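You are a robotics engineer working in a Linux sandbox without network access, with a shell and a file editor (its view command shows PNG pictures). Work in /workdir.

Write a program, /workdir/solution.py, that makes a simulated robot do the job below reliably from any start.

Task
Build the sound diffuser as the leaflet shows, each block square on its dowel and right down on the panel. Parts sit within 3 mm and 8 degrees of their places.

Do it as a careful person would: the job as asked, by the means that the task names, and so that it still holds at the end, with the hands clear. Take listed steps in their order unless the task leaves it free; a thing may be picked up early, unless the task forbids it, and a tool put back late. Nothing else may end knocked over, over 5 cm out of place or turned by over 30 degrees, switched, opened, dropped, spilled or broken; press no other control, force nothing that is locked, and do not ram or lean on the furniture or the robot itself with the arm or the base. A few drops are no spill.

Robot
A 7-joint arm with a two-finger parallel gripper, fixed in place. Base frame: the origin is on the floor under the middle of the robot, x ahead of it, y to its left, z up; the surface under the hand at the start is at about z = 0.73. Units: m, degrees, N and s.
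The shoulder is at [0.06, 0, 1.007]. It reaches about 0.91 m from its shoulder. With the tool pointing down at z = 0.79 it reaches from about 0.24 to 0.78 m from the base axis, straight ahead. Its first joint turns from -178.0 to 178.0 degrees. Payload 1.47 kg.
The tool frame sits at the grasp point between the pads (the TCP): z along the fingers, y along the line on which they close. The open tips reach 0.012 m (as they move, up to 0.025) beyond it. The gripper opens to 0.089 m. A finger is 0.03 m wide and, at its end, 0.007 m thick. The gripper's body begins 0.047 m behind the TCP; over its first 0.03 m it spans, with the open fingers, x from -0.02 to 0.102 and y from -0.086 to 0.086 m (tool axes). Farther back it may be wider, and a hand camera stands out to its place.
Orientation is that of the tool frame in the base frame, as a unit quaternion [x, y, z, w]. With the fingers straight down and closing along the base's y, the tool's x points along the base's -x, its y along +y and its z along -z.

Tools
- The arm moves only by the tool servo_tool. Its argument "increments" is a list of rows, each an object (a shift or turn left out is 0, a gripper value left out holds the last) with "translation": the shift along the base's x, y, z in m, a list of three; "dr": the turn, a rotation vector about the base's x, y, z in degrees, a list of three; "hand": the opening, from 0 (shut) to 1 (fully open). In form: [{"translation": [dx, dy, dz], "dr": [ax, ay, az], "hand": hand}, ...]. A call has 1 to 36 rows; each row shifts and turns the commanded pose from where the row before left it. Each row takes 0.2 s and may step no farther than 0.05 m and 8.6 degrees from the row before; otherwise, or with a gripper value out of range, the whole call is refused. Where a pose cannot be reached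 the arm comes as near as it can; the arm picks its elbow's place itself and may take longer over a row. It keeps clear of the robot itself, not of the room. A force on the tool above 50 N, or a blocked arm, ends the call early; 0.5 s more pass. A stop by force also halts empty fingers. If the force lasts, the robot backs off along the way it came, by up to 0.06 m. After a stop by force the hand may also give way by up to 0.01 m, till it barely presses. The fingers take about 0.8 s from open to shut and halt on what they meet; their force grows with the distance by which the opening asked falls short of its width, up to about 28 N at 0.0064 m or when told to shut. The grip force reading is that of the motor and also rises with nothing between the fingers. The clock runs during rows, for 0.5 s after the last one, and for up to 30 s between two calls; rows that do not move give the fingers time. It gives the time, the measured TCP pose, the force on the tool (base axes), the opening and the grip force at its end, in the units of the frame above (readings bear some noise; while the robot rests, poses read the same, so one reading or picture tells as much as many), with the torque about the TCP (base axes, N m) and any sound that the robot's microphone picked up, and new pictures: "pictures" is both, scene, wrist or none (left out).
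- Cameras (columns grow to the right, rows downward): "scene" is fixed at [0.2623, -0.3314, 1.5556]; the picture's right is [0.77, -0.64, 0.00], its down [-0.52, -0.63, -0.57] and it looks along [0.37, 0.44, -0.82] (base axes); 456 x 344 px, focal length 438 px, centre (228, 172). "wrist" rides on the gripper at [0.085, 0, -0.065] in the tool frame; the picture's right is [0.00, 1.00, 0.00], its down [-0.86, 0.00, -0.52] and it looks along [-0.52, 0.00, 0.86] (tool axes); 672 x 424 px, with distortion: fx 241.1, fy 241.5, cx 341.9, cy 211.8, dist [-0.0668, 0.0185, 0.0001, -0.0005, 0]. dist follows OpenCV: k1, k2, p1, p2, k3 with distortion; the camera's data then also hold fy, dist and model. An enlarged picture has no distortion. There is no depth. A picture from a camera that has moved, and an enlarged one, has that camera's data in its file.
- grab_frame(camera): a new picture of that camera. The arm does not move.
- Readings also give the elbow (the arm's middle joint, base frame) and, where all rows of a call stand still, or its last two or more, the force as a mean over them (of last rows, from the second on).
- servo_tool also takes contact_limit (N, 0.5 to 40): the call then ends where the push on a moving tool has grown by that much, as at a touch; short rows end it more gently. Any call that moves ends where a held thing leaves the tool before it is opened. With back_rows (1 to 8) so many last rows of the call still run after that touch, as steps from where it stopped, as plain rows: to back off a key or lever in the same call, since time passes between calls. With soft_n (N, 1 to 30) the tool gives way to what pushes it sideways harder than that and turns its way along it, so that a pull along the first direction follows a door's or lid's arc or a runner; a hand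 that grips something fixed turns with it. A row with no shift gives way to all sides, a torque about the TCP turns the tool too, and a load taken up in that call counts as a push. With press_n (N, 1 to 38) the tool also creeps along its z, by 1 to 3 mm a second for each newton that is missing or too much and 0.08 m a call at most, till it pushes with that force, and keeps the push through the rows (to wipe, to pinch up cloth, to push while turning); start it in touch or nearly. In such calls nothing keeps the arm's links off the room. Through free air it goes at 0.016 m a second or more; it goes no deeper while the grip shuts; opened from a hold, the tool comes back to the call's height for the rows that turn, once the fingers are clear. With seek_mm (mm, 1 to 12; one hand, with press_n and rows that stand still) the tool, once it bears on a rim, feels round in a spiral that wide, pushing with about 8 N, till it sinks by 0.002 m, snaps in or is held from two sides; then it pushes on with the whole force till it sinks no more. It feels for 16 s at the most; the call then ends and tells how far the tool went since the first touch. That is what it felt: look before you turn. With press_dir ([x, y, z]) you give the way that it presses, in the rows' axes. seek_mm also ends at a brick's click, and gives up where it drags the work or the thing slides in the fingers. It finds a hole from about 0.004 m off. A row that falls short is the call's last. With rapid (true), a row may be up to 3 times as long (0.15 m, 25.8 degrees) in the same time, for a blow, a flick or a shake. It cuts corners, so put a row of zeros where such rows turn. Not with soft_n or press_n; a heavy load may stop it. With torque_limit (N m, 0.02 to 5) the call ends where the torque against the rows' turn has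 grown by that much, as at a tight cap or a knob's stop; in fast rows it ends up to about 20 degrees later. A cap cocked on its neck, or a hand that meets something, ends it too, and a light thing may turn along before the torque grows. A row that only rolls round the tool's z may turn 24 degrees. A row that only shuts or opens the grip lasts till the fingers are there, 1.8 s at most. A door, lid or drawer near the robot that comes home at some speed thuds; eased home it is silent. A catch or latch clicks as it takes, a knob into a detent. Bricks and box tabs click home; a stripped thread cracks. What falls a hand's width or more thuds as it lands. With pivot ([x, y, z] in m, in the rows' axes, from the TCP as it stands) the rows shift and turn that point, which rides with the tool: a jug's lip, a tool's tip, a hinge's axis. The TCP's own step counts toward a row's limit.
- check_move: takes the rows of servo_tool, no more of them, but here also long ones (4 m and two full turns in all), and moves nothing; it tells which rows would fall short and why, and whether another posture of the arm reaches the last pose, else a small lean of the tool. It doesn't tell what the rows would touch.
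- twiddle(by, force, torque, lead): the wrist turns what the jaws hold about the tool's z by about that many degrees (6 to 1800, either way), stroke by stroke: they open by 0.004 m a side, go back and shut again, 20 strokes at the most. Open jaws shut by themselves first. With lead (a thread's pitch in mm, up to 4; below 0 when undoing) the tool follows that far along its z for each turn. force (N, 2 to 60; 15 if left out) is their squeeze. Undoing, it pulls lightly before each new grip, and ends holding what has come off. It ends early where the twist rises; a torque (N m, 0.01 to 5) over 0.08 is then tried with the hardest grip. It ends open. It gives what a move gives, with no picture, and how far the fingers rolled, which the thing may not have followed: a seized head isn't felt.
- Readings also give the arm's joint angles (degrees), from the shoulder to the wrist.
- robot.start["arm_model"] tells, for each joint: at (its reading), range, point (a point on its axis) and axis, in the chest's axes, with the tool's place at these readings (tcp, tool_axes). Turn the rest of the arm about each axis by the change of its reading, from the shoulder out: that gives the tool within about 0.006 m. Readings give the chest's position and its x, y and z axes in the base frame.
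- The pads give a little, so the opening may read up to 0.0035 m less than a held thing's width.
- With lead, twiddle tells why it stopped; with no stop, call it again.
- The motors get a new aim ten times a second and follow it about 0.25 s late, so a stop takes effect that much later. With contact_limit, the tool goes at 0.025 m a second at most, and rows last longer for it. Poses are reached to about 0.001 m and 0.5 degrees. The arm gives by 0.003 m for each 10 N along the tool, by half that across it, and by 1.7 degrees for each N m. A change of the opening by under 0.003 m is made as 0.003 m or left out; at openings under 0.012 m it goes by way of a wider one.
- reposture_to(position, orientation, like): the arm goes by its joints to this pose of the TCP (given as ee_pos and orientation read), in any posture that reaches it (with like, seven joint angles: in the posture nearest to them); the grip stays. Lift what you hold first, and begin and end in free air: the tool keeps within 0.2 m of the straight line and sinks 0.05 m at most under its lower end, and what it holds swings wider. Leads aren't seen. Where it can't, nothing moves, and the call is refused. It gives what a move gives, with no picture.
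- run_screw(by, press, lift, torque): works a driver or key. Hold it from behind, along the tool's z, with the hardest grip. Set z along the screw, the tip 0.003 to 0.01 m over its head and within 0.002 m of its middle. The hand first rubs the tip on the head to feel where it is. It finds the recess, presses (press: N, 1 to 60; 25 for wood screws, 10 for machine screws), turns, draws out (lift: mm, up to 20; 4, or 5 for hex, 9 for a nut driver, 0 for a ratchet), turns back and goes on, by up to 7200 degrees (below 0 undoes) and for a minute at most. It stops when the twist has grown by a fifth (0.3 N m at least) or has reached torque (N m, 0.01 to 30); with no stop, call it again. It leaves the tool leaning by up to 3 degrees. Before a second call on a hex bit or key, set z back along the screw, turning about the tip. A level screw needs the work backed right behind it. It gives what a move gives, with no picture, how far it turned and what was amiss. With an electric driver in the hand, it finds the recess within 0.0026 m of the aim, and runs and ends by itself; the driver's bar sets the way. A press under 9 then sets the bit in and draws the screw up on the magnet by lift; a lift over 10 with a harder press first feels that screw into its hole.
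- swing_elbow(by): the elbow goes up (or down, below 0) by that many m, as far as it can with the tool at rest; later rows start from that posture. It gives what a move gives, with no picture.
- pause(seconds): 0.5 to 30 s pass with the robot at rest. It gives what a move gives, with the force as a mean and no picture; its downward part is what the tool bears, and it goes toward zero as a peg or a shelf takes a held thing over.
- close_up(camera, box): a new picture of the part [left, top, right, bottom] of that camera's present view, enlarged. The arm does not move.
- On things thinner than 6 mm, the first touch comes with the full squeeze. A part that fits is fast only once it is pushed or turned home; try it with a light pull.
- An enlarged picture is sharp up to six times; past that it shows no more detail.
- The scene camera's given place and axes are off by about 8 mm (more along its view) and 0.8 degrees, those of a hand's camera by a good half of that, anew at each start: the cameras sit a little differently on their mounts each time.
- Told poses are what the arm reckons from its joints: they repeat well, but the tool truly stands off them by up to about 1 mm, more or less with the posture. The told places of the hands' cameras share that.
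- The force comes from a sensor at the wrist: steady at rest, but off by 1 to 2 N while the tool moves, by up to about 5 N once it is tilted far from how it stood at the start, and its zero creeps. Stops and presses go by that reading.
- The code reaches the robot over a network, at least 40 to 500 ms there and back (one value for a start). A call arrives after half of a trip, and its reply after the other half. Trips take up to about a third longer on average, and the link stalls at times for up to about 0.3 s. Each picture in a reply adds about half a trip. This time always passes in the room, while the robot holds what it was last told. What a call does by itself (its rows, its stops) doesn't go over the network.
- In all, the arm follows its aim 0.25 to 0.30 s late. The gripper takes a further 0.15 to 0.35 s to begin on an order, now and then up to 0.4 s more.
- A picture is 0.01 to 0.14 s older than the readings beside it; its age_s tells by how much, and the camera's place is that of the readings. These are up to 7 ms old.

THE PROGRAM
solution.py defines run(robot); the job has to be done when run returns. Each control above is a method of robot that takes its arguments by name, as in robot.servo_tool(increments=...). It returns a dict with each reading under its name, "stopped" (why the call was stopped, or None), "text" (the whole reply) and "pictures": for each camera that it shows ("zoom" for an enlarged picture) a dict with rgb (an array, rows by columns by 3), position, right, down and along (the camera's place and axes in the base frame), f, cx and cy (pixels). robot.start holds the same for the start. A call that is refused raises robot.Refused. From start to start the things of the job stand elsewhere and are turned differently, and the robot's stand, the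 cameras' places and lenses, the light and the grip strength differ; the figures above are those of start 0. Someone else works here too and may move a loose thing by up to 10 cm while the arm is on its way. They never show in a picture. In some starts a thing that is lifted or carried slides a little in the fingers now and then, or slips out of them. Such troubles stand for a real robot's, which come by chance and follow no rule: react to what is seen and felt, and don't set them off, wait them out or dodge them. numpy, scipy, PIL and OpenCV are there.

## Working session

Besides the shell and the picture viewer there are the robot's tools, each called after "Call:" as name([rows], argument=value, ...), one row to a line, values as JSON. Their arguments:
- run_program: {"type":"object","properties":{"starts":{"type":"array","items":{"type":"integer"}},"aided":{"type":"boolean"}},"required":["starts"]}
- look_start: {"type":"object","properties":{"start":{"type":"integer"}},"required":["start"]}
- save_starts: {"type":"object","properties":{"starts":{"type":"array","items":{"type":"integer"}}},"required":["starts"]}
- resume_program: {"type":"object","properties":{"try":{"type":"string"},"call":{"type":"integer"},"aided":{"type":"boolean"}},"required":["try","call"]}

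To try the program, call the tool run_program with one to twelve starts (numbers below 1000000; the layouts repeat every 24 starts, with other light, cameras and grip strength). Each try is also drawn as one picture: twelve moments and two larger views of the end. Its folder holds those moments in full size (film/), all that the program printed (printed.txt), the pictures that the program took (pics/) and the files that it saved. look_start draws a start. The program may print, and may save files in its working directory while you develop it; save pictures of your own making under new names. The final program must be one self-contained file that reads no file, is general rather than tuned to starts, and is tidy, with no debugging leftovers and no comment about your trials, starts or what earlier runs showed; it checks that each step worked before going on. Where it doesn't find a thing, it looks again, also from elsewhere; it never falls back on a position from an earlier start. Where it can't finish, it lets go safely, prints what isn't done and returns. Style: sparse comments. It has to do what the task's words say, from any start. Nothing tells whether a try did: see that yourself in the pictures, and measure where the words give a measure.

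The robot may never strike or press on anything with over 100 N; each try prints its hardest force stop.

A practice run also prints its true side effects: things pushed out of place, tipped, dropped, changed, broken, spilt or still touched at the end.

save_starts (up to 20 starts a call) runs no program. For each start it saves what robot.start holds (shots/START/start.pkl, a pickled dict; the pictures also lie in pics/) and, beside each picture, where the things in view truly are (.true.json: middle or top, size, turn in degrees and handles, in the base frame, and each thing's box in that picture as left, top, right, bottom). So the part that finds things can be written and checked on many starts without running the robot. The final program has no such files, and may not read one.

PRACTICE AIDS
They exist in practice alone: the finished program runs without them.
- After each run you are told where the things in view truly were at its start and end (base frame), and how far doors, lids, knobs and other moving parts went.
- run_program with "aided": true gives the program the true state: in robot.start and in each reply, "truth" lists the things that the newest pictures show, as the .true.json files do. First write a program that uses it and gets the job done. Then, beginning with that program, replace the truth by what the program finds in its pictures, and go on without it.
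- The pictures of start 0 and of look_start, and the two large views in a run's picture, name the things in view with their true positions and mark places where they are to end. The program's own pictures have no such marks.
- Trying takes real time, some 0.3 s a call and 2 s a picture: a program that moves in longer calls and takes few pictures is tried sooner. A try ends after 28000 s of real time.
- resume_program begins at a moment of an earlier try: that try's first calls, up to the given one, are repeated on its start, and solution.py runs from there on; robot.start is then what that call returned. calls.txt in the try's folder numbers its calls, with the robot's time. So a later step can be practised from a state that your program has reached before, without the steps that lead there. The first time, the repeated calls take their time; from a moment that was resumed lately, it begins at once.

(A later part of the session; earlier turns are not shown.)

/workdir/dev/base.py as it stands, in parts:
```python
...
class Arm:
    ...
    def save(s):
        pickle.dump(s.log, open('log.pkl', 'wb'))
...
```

```bash
cd /workdir; cat > /tmp/sheet.py <<'EOF'
import glob, json, sys, numpy as np
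from PIL import Image, ImageDraw
EV={4800:[37],4802:[79,154,171,181,191],4806:[34,78,122,147,164],4808:[72,117],4810:[65,92],4817:[58,110,134],4819:[104]}
rows=[]
for s,ks in EV.items():
    files=sorted(glob.glob(f'runs/029_start{s}/pics/*_zoom.png'), key=lambda f:int(f.split('/')[-1].split('_')[0]))
    for k in ks:
        rows.append((s,k,[files[j] for j in (k-2,k-1,k,k+2,k+4)]))
W,H=380,240
for n in range(0,len(rows),5):
    part=rows[n:n+5]
    im=Image.new('RGB',(W*5,H*len(part)))
    dr=ImageDraw.Draw(im)
    for r,(s,k,fs) in enumerate(part):
        for c,f in enumerate(fs):
            im.paste(Image.open(f).convert('RGB').resize((W,H),Image.LANCZOS),(c*W,r*H))
            dr.rectangle((c*W,r*H,c*W+110,r*H+12),fill='black')
            dr.text((c*W+2,r*H),f'{s} {k} {f.split("/")[-1][:3]}',fill='yellow')
    im.save(f'/tmp/ev{n//5}.png')
print(len(rows))
EOF
python3 /tmp/sheet.py
```

```text
19
```

View /tmp/ev0.png

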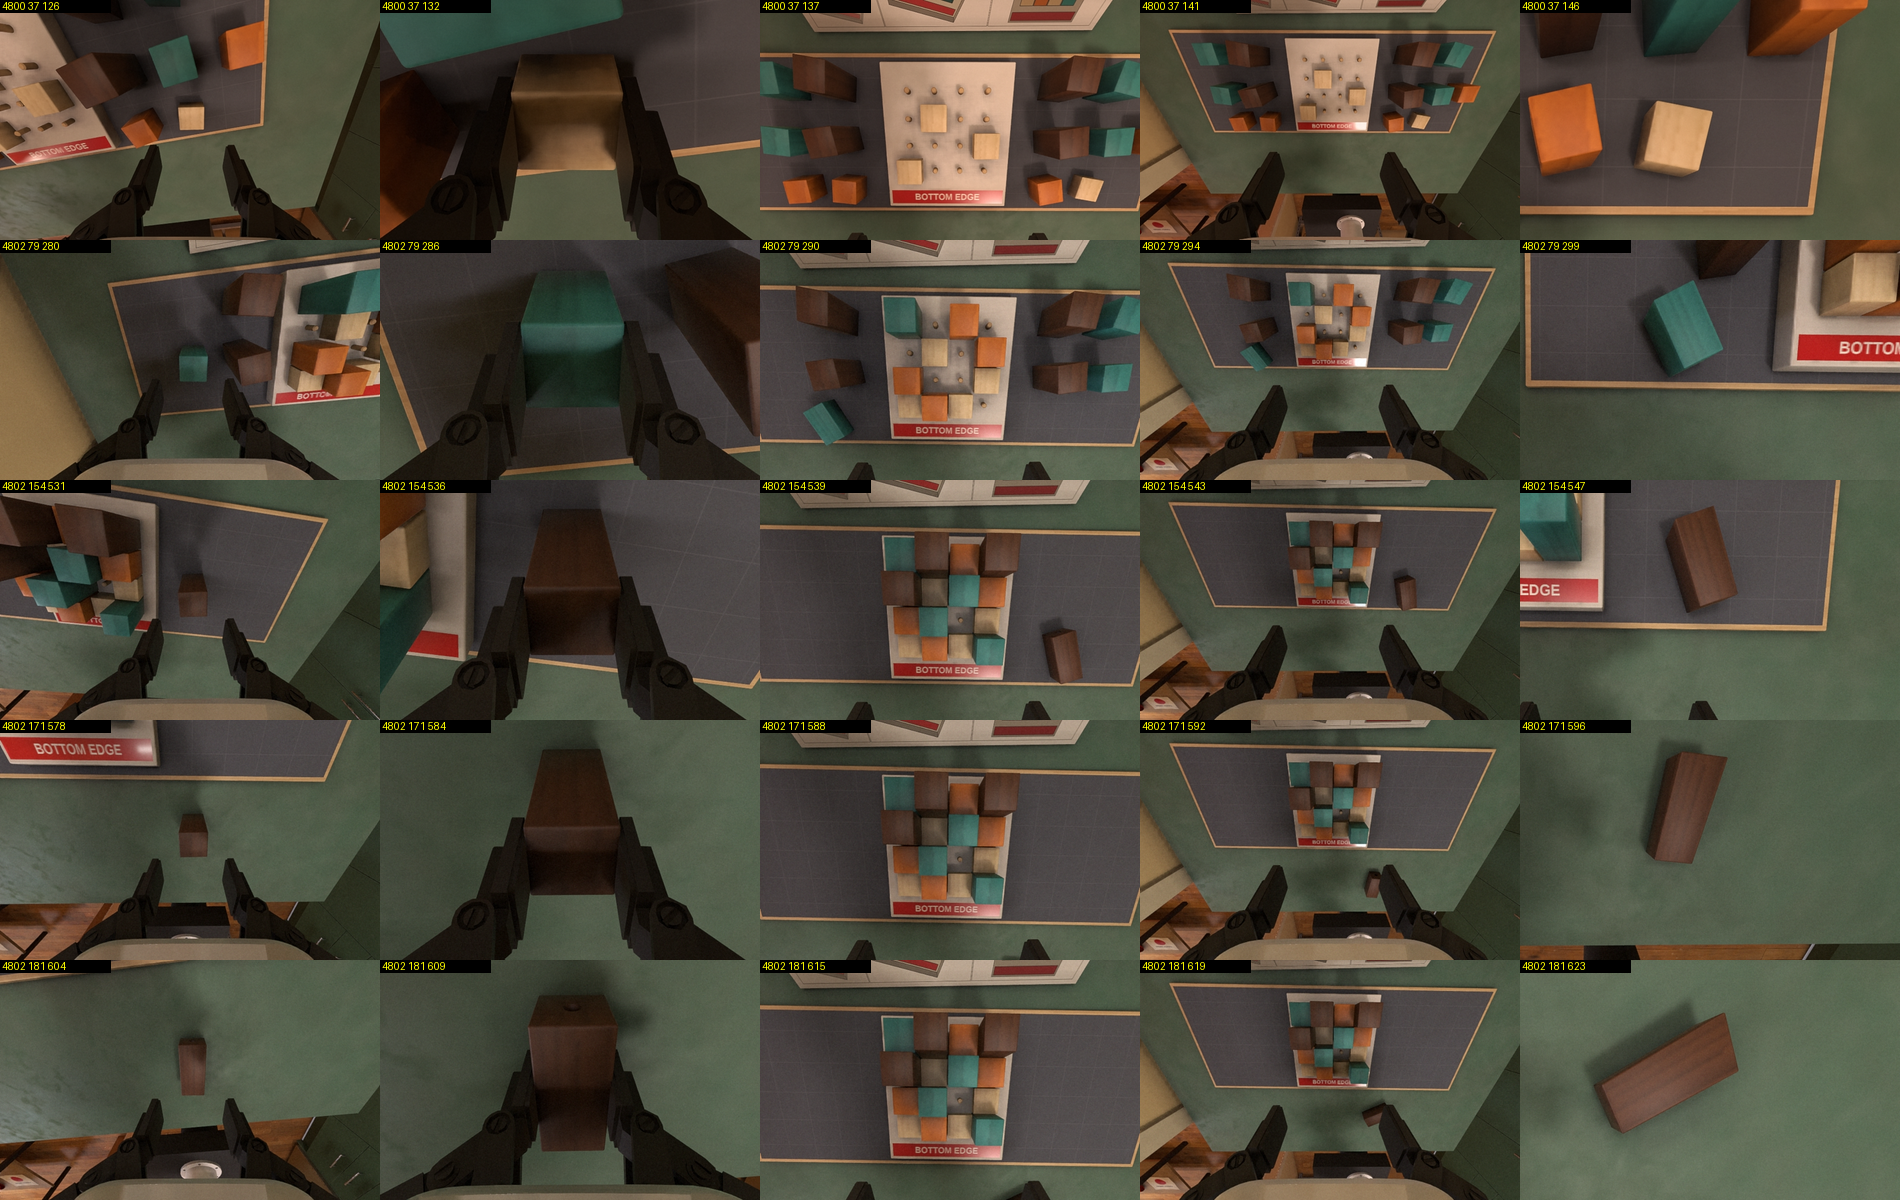

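View /tmp/ev1.png

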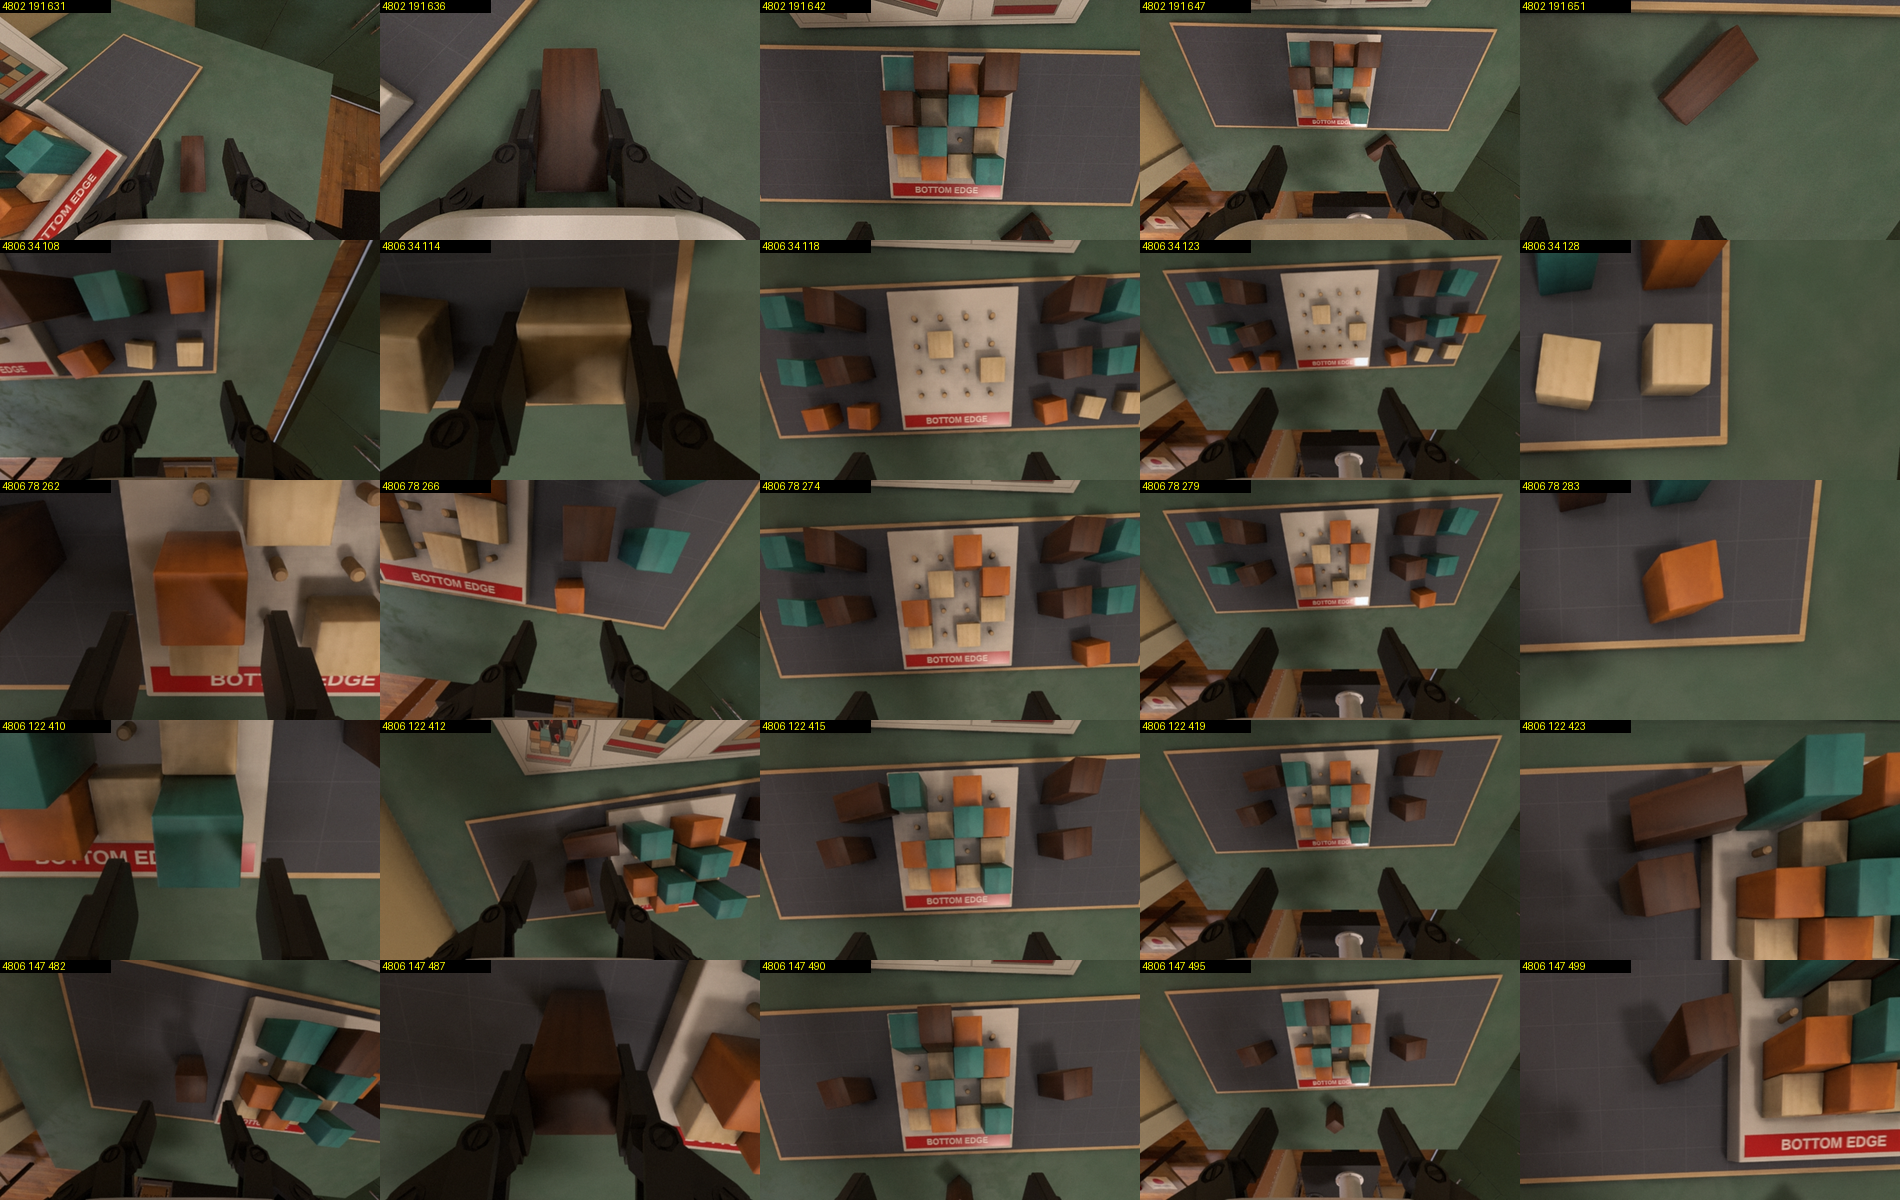

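View /tmp/ev2.png

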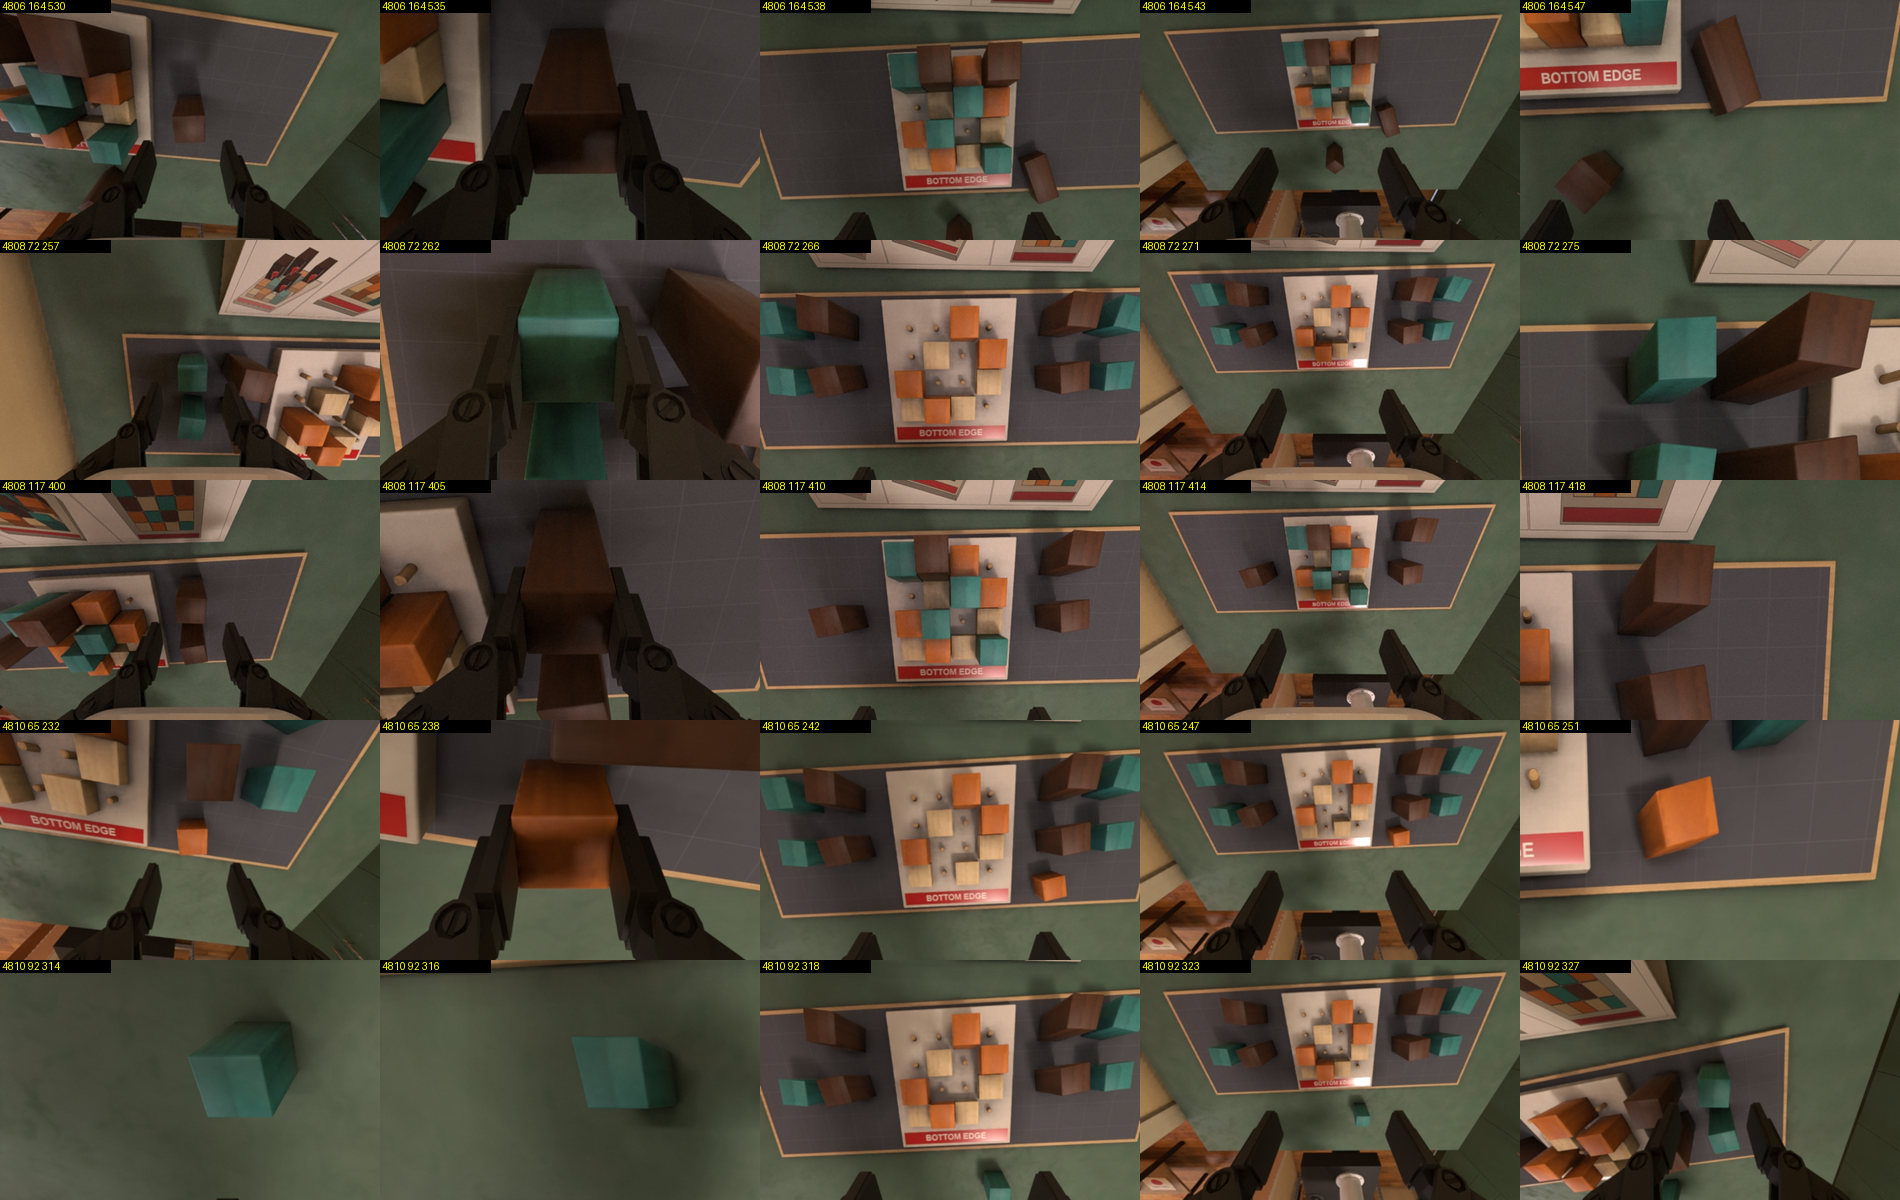

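View /tmp/ev3.png

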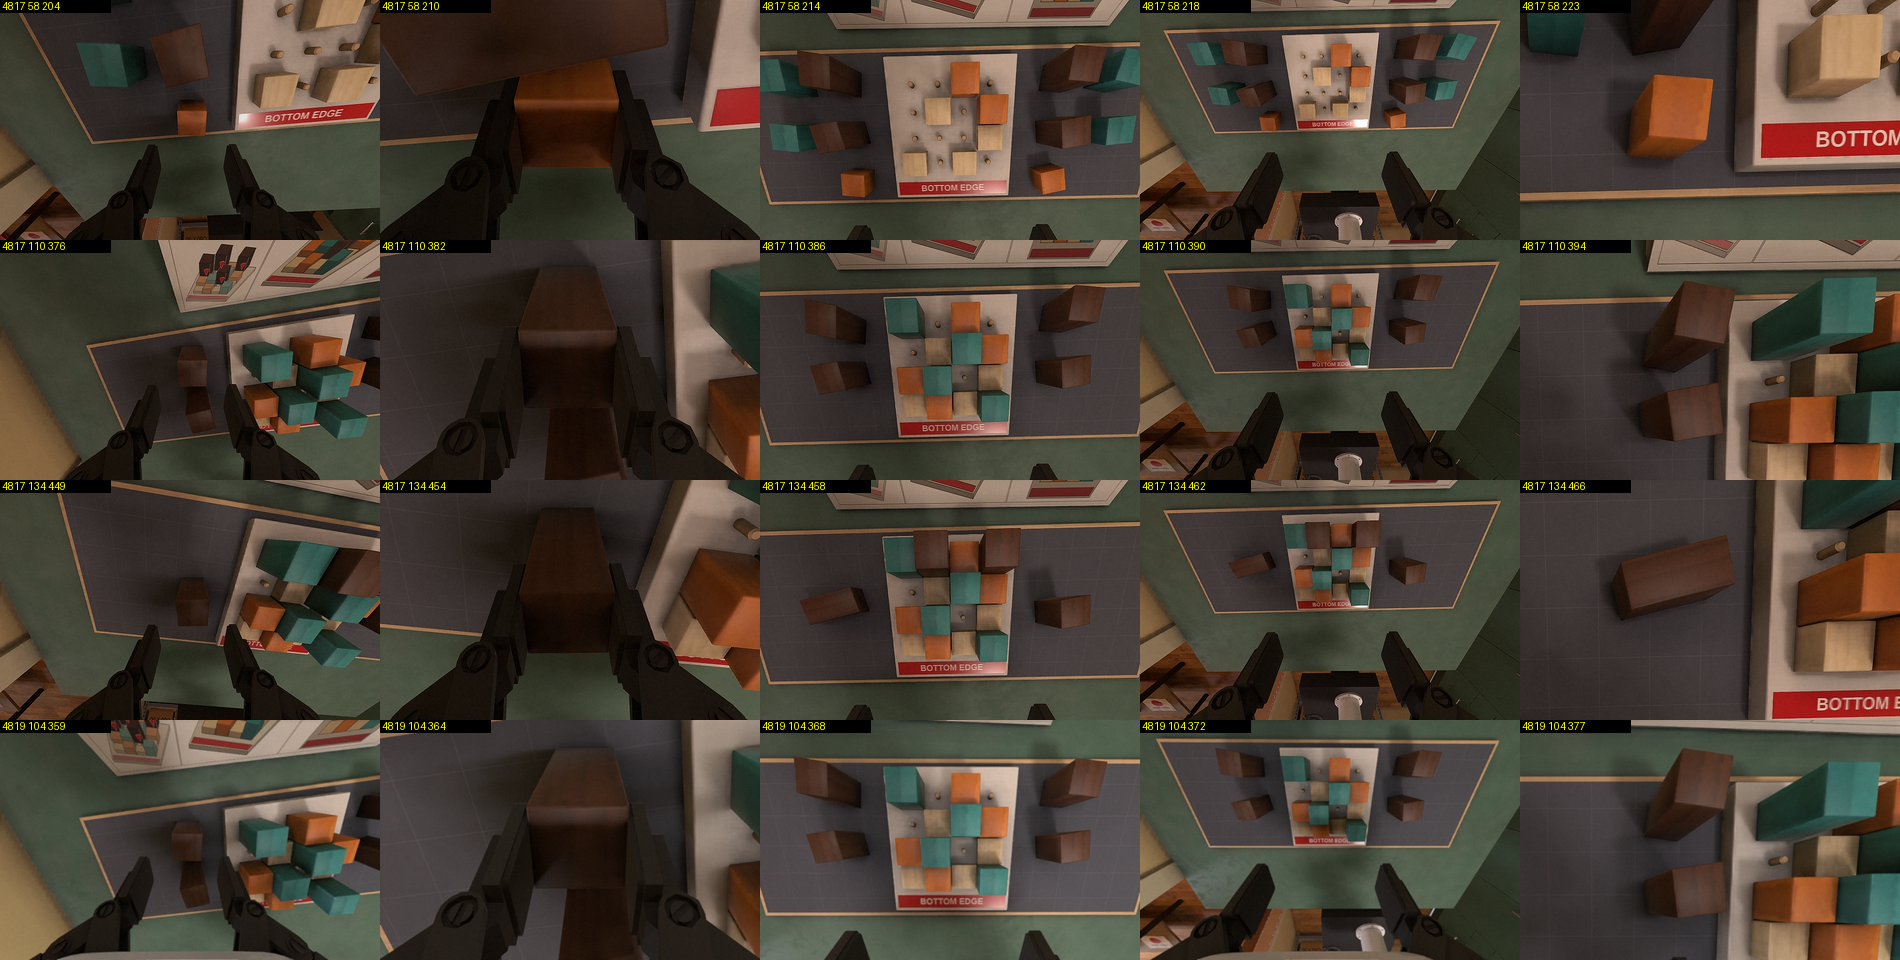

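```bash
cd /workdir; cat > /tmp/sheet2.py <<'EOF'
import glob, sys
from PIL import Image, ImageDraw
s,a,b,out=int(sys.argv[1]),int(sys.argv[2]),int(sys.argv[3]),sys.argv[4]
files=sorted(glob.glob(f'runs/029_start{s}/pics/*_zoom.png'), key=lambda f:int(f.split('/')[-1].split('_')[0]))
calls=[l.split() for l in open(f'runs/029_start{s}/calls.txt')]
idx=[c for c in calls if c[3]=='close_up']
W,H=380,240
ks=list(range(a,b))
im=Image.new('RGB',(W*5,H*((len(ks)+4)//5)))
dr=ImageDraw.Draw(im)
for n,k in enumerate(ks):
    x,y=n%5*W,n//5*H
    im.paste(Image.open(files[k]).convert('RGB').resize((W,H),Image.LANCZOS),(x,y))
    dr.rectangle((x,y,x+170,y+12),fill='black')
    dr.text((x+2,y),f'{s} k{k} call {idx[k][0]} t{idx[k][1]}',fill='yellow')
im.save(out)
EOF
python3 /tmp/sheet2.py 4806 91 116 /tmp/k4806.png; python3 /tmp/sheet2.py 4810 72 92 /tmp/k4810.png; cat runs/029_start4806/printed.txt
```

```text
Done: all blocks sit on their dowels.
```

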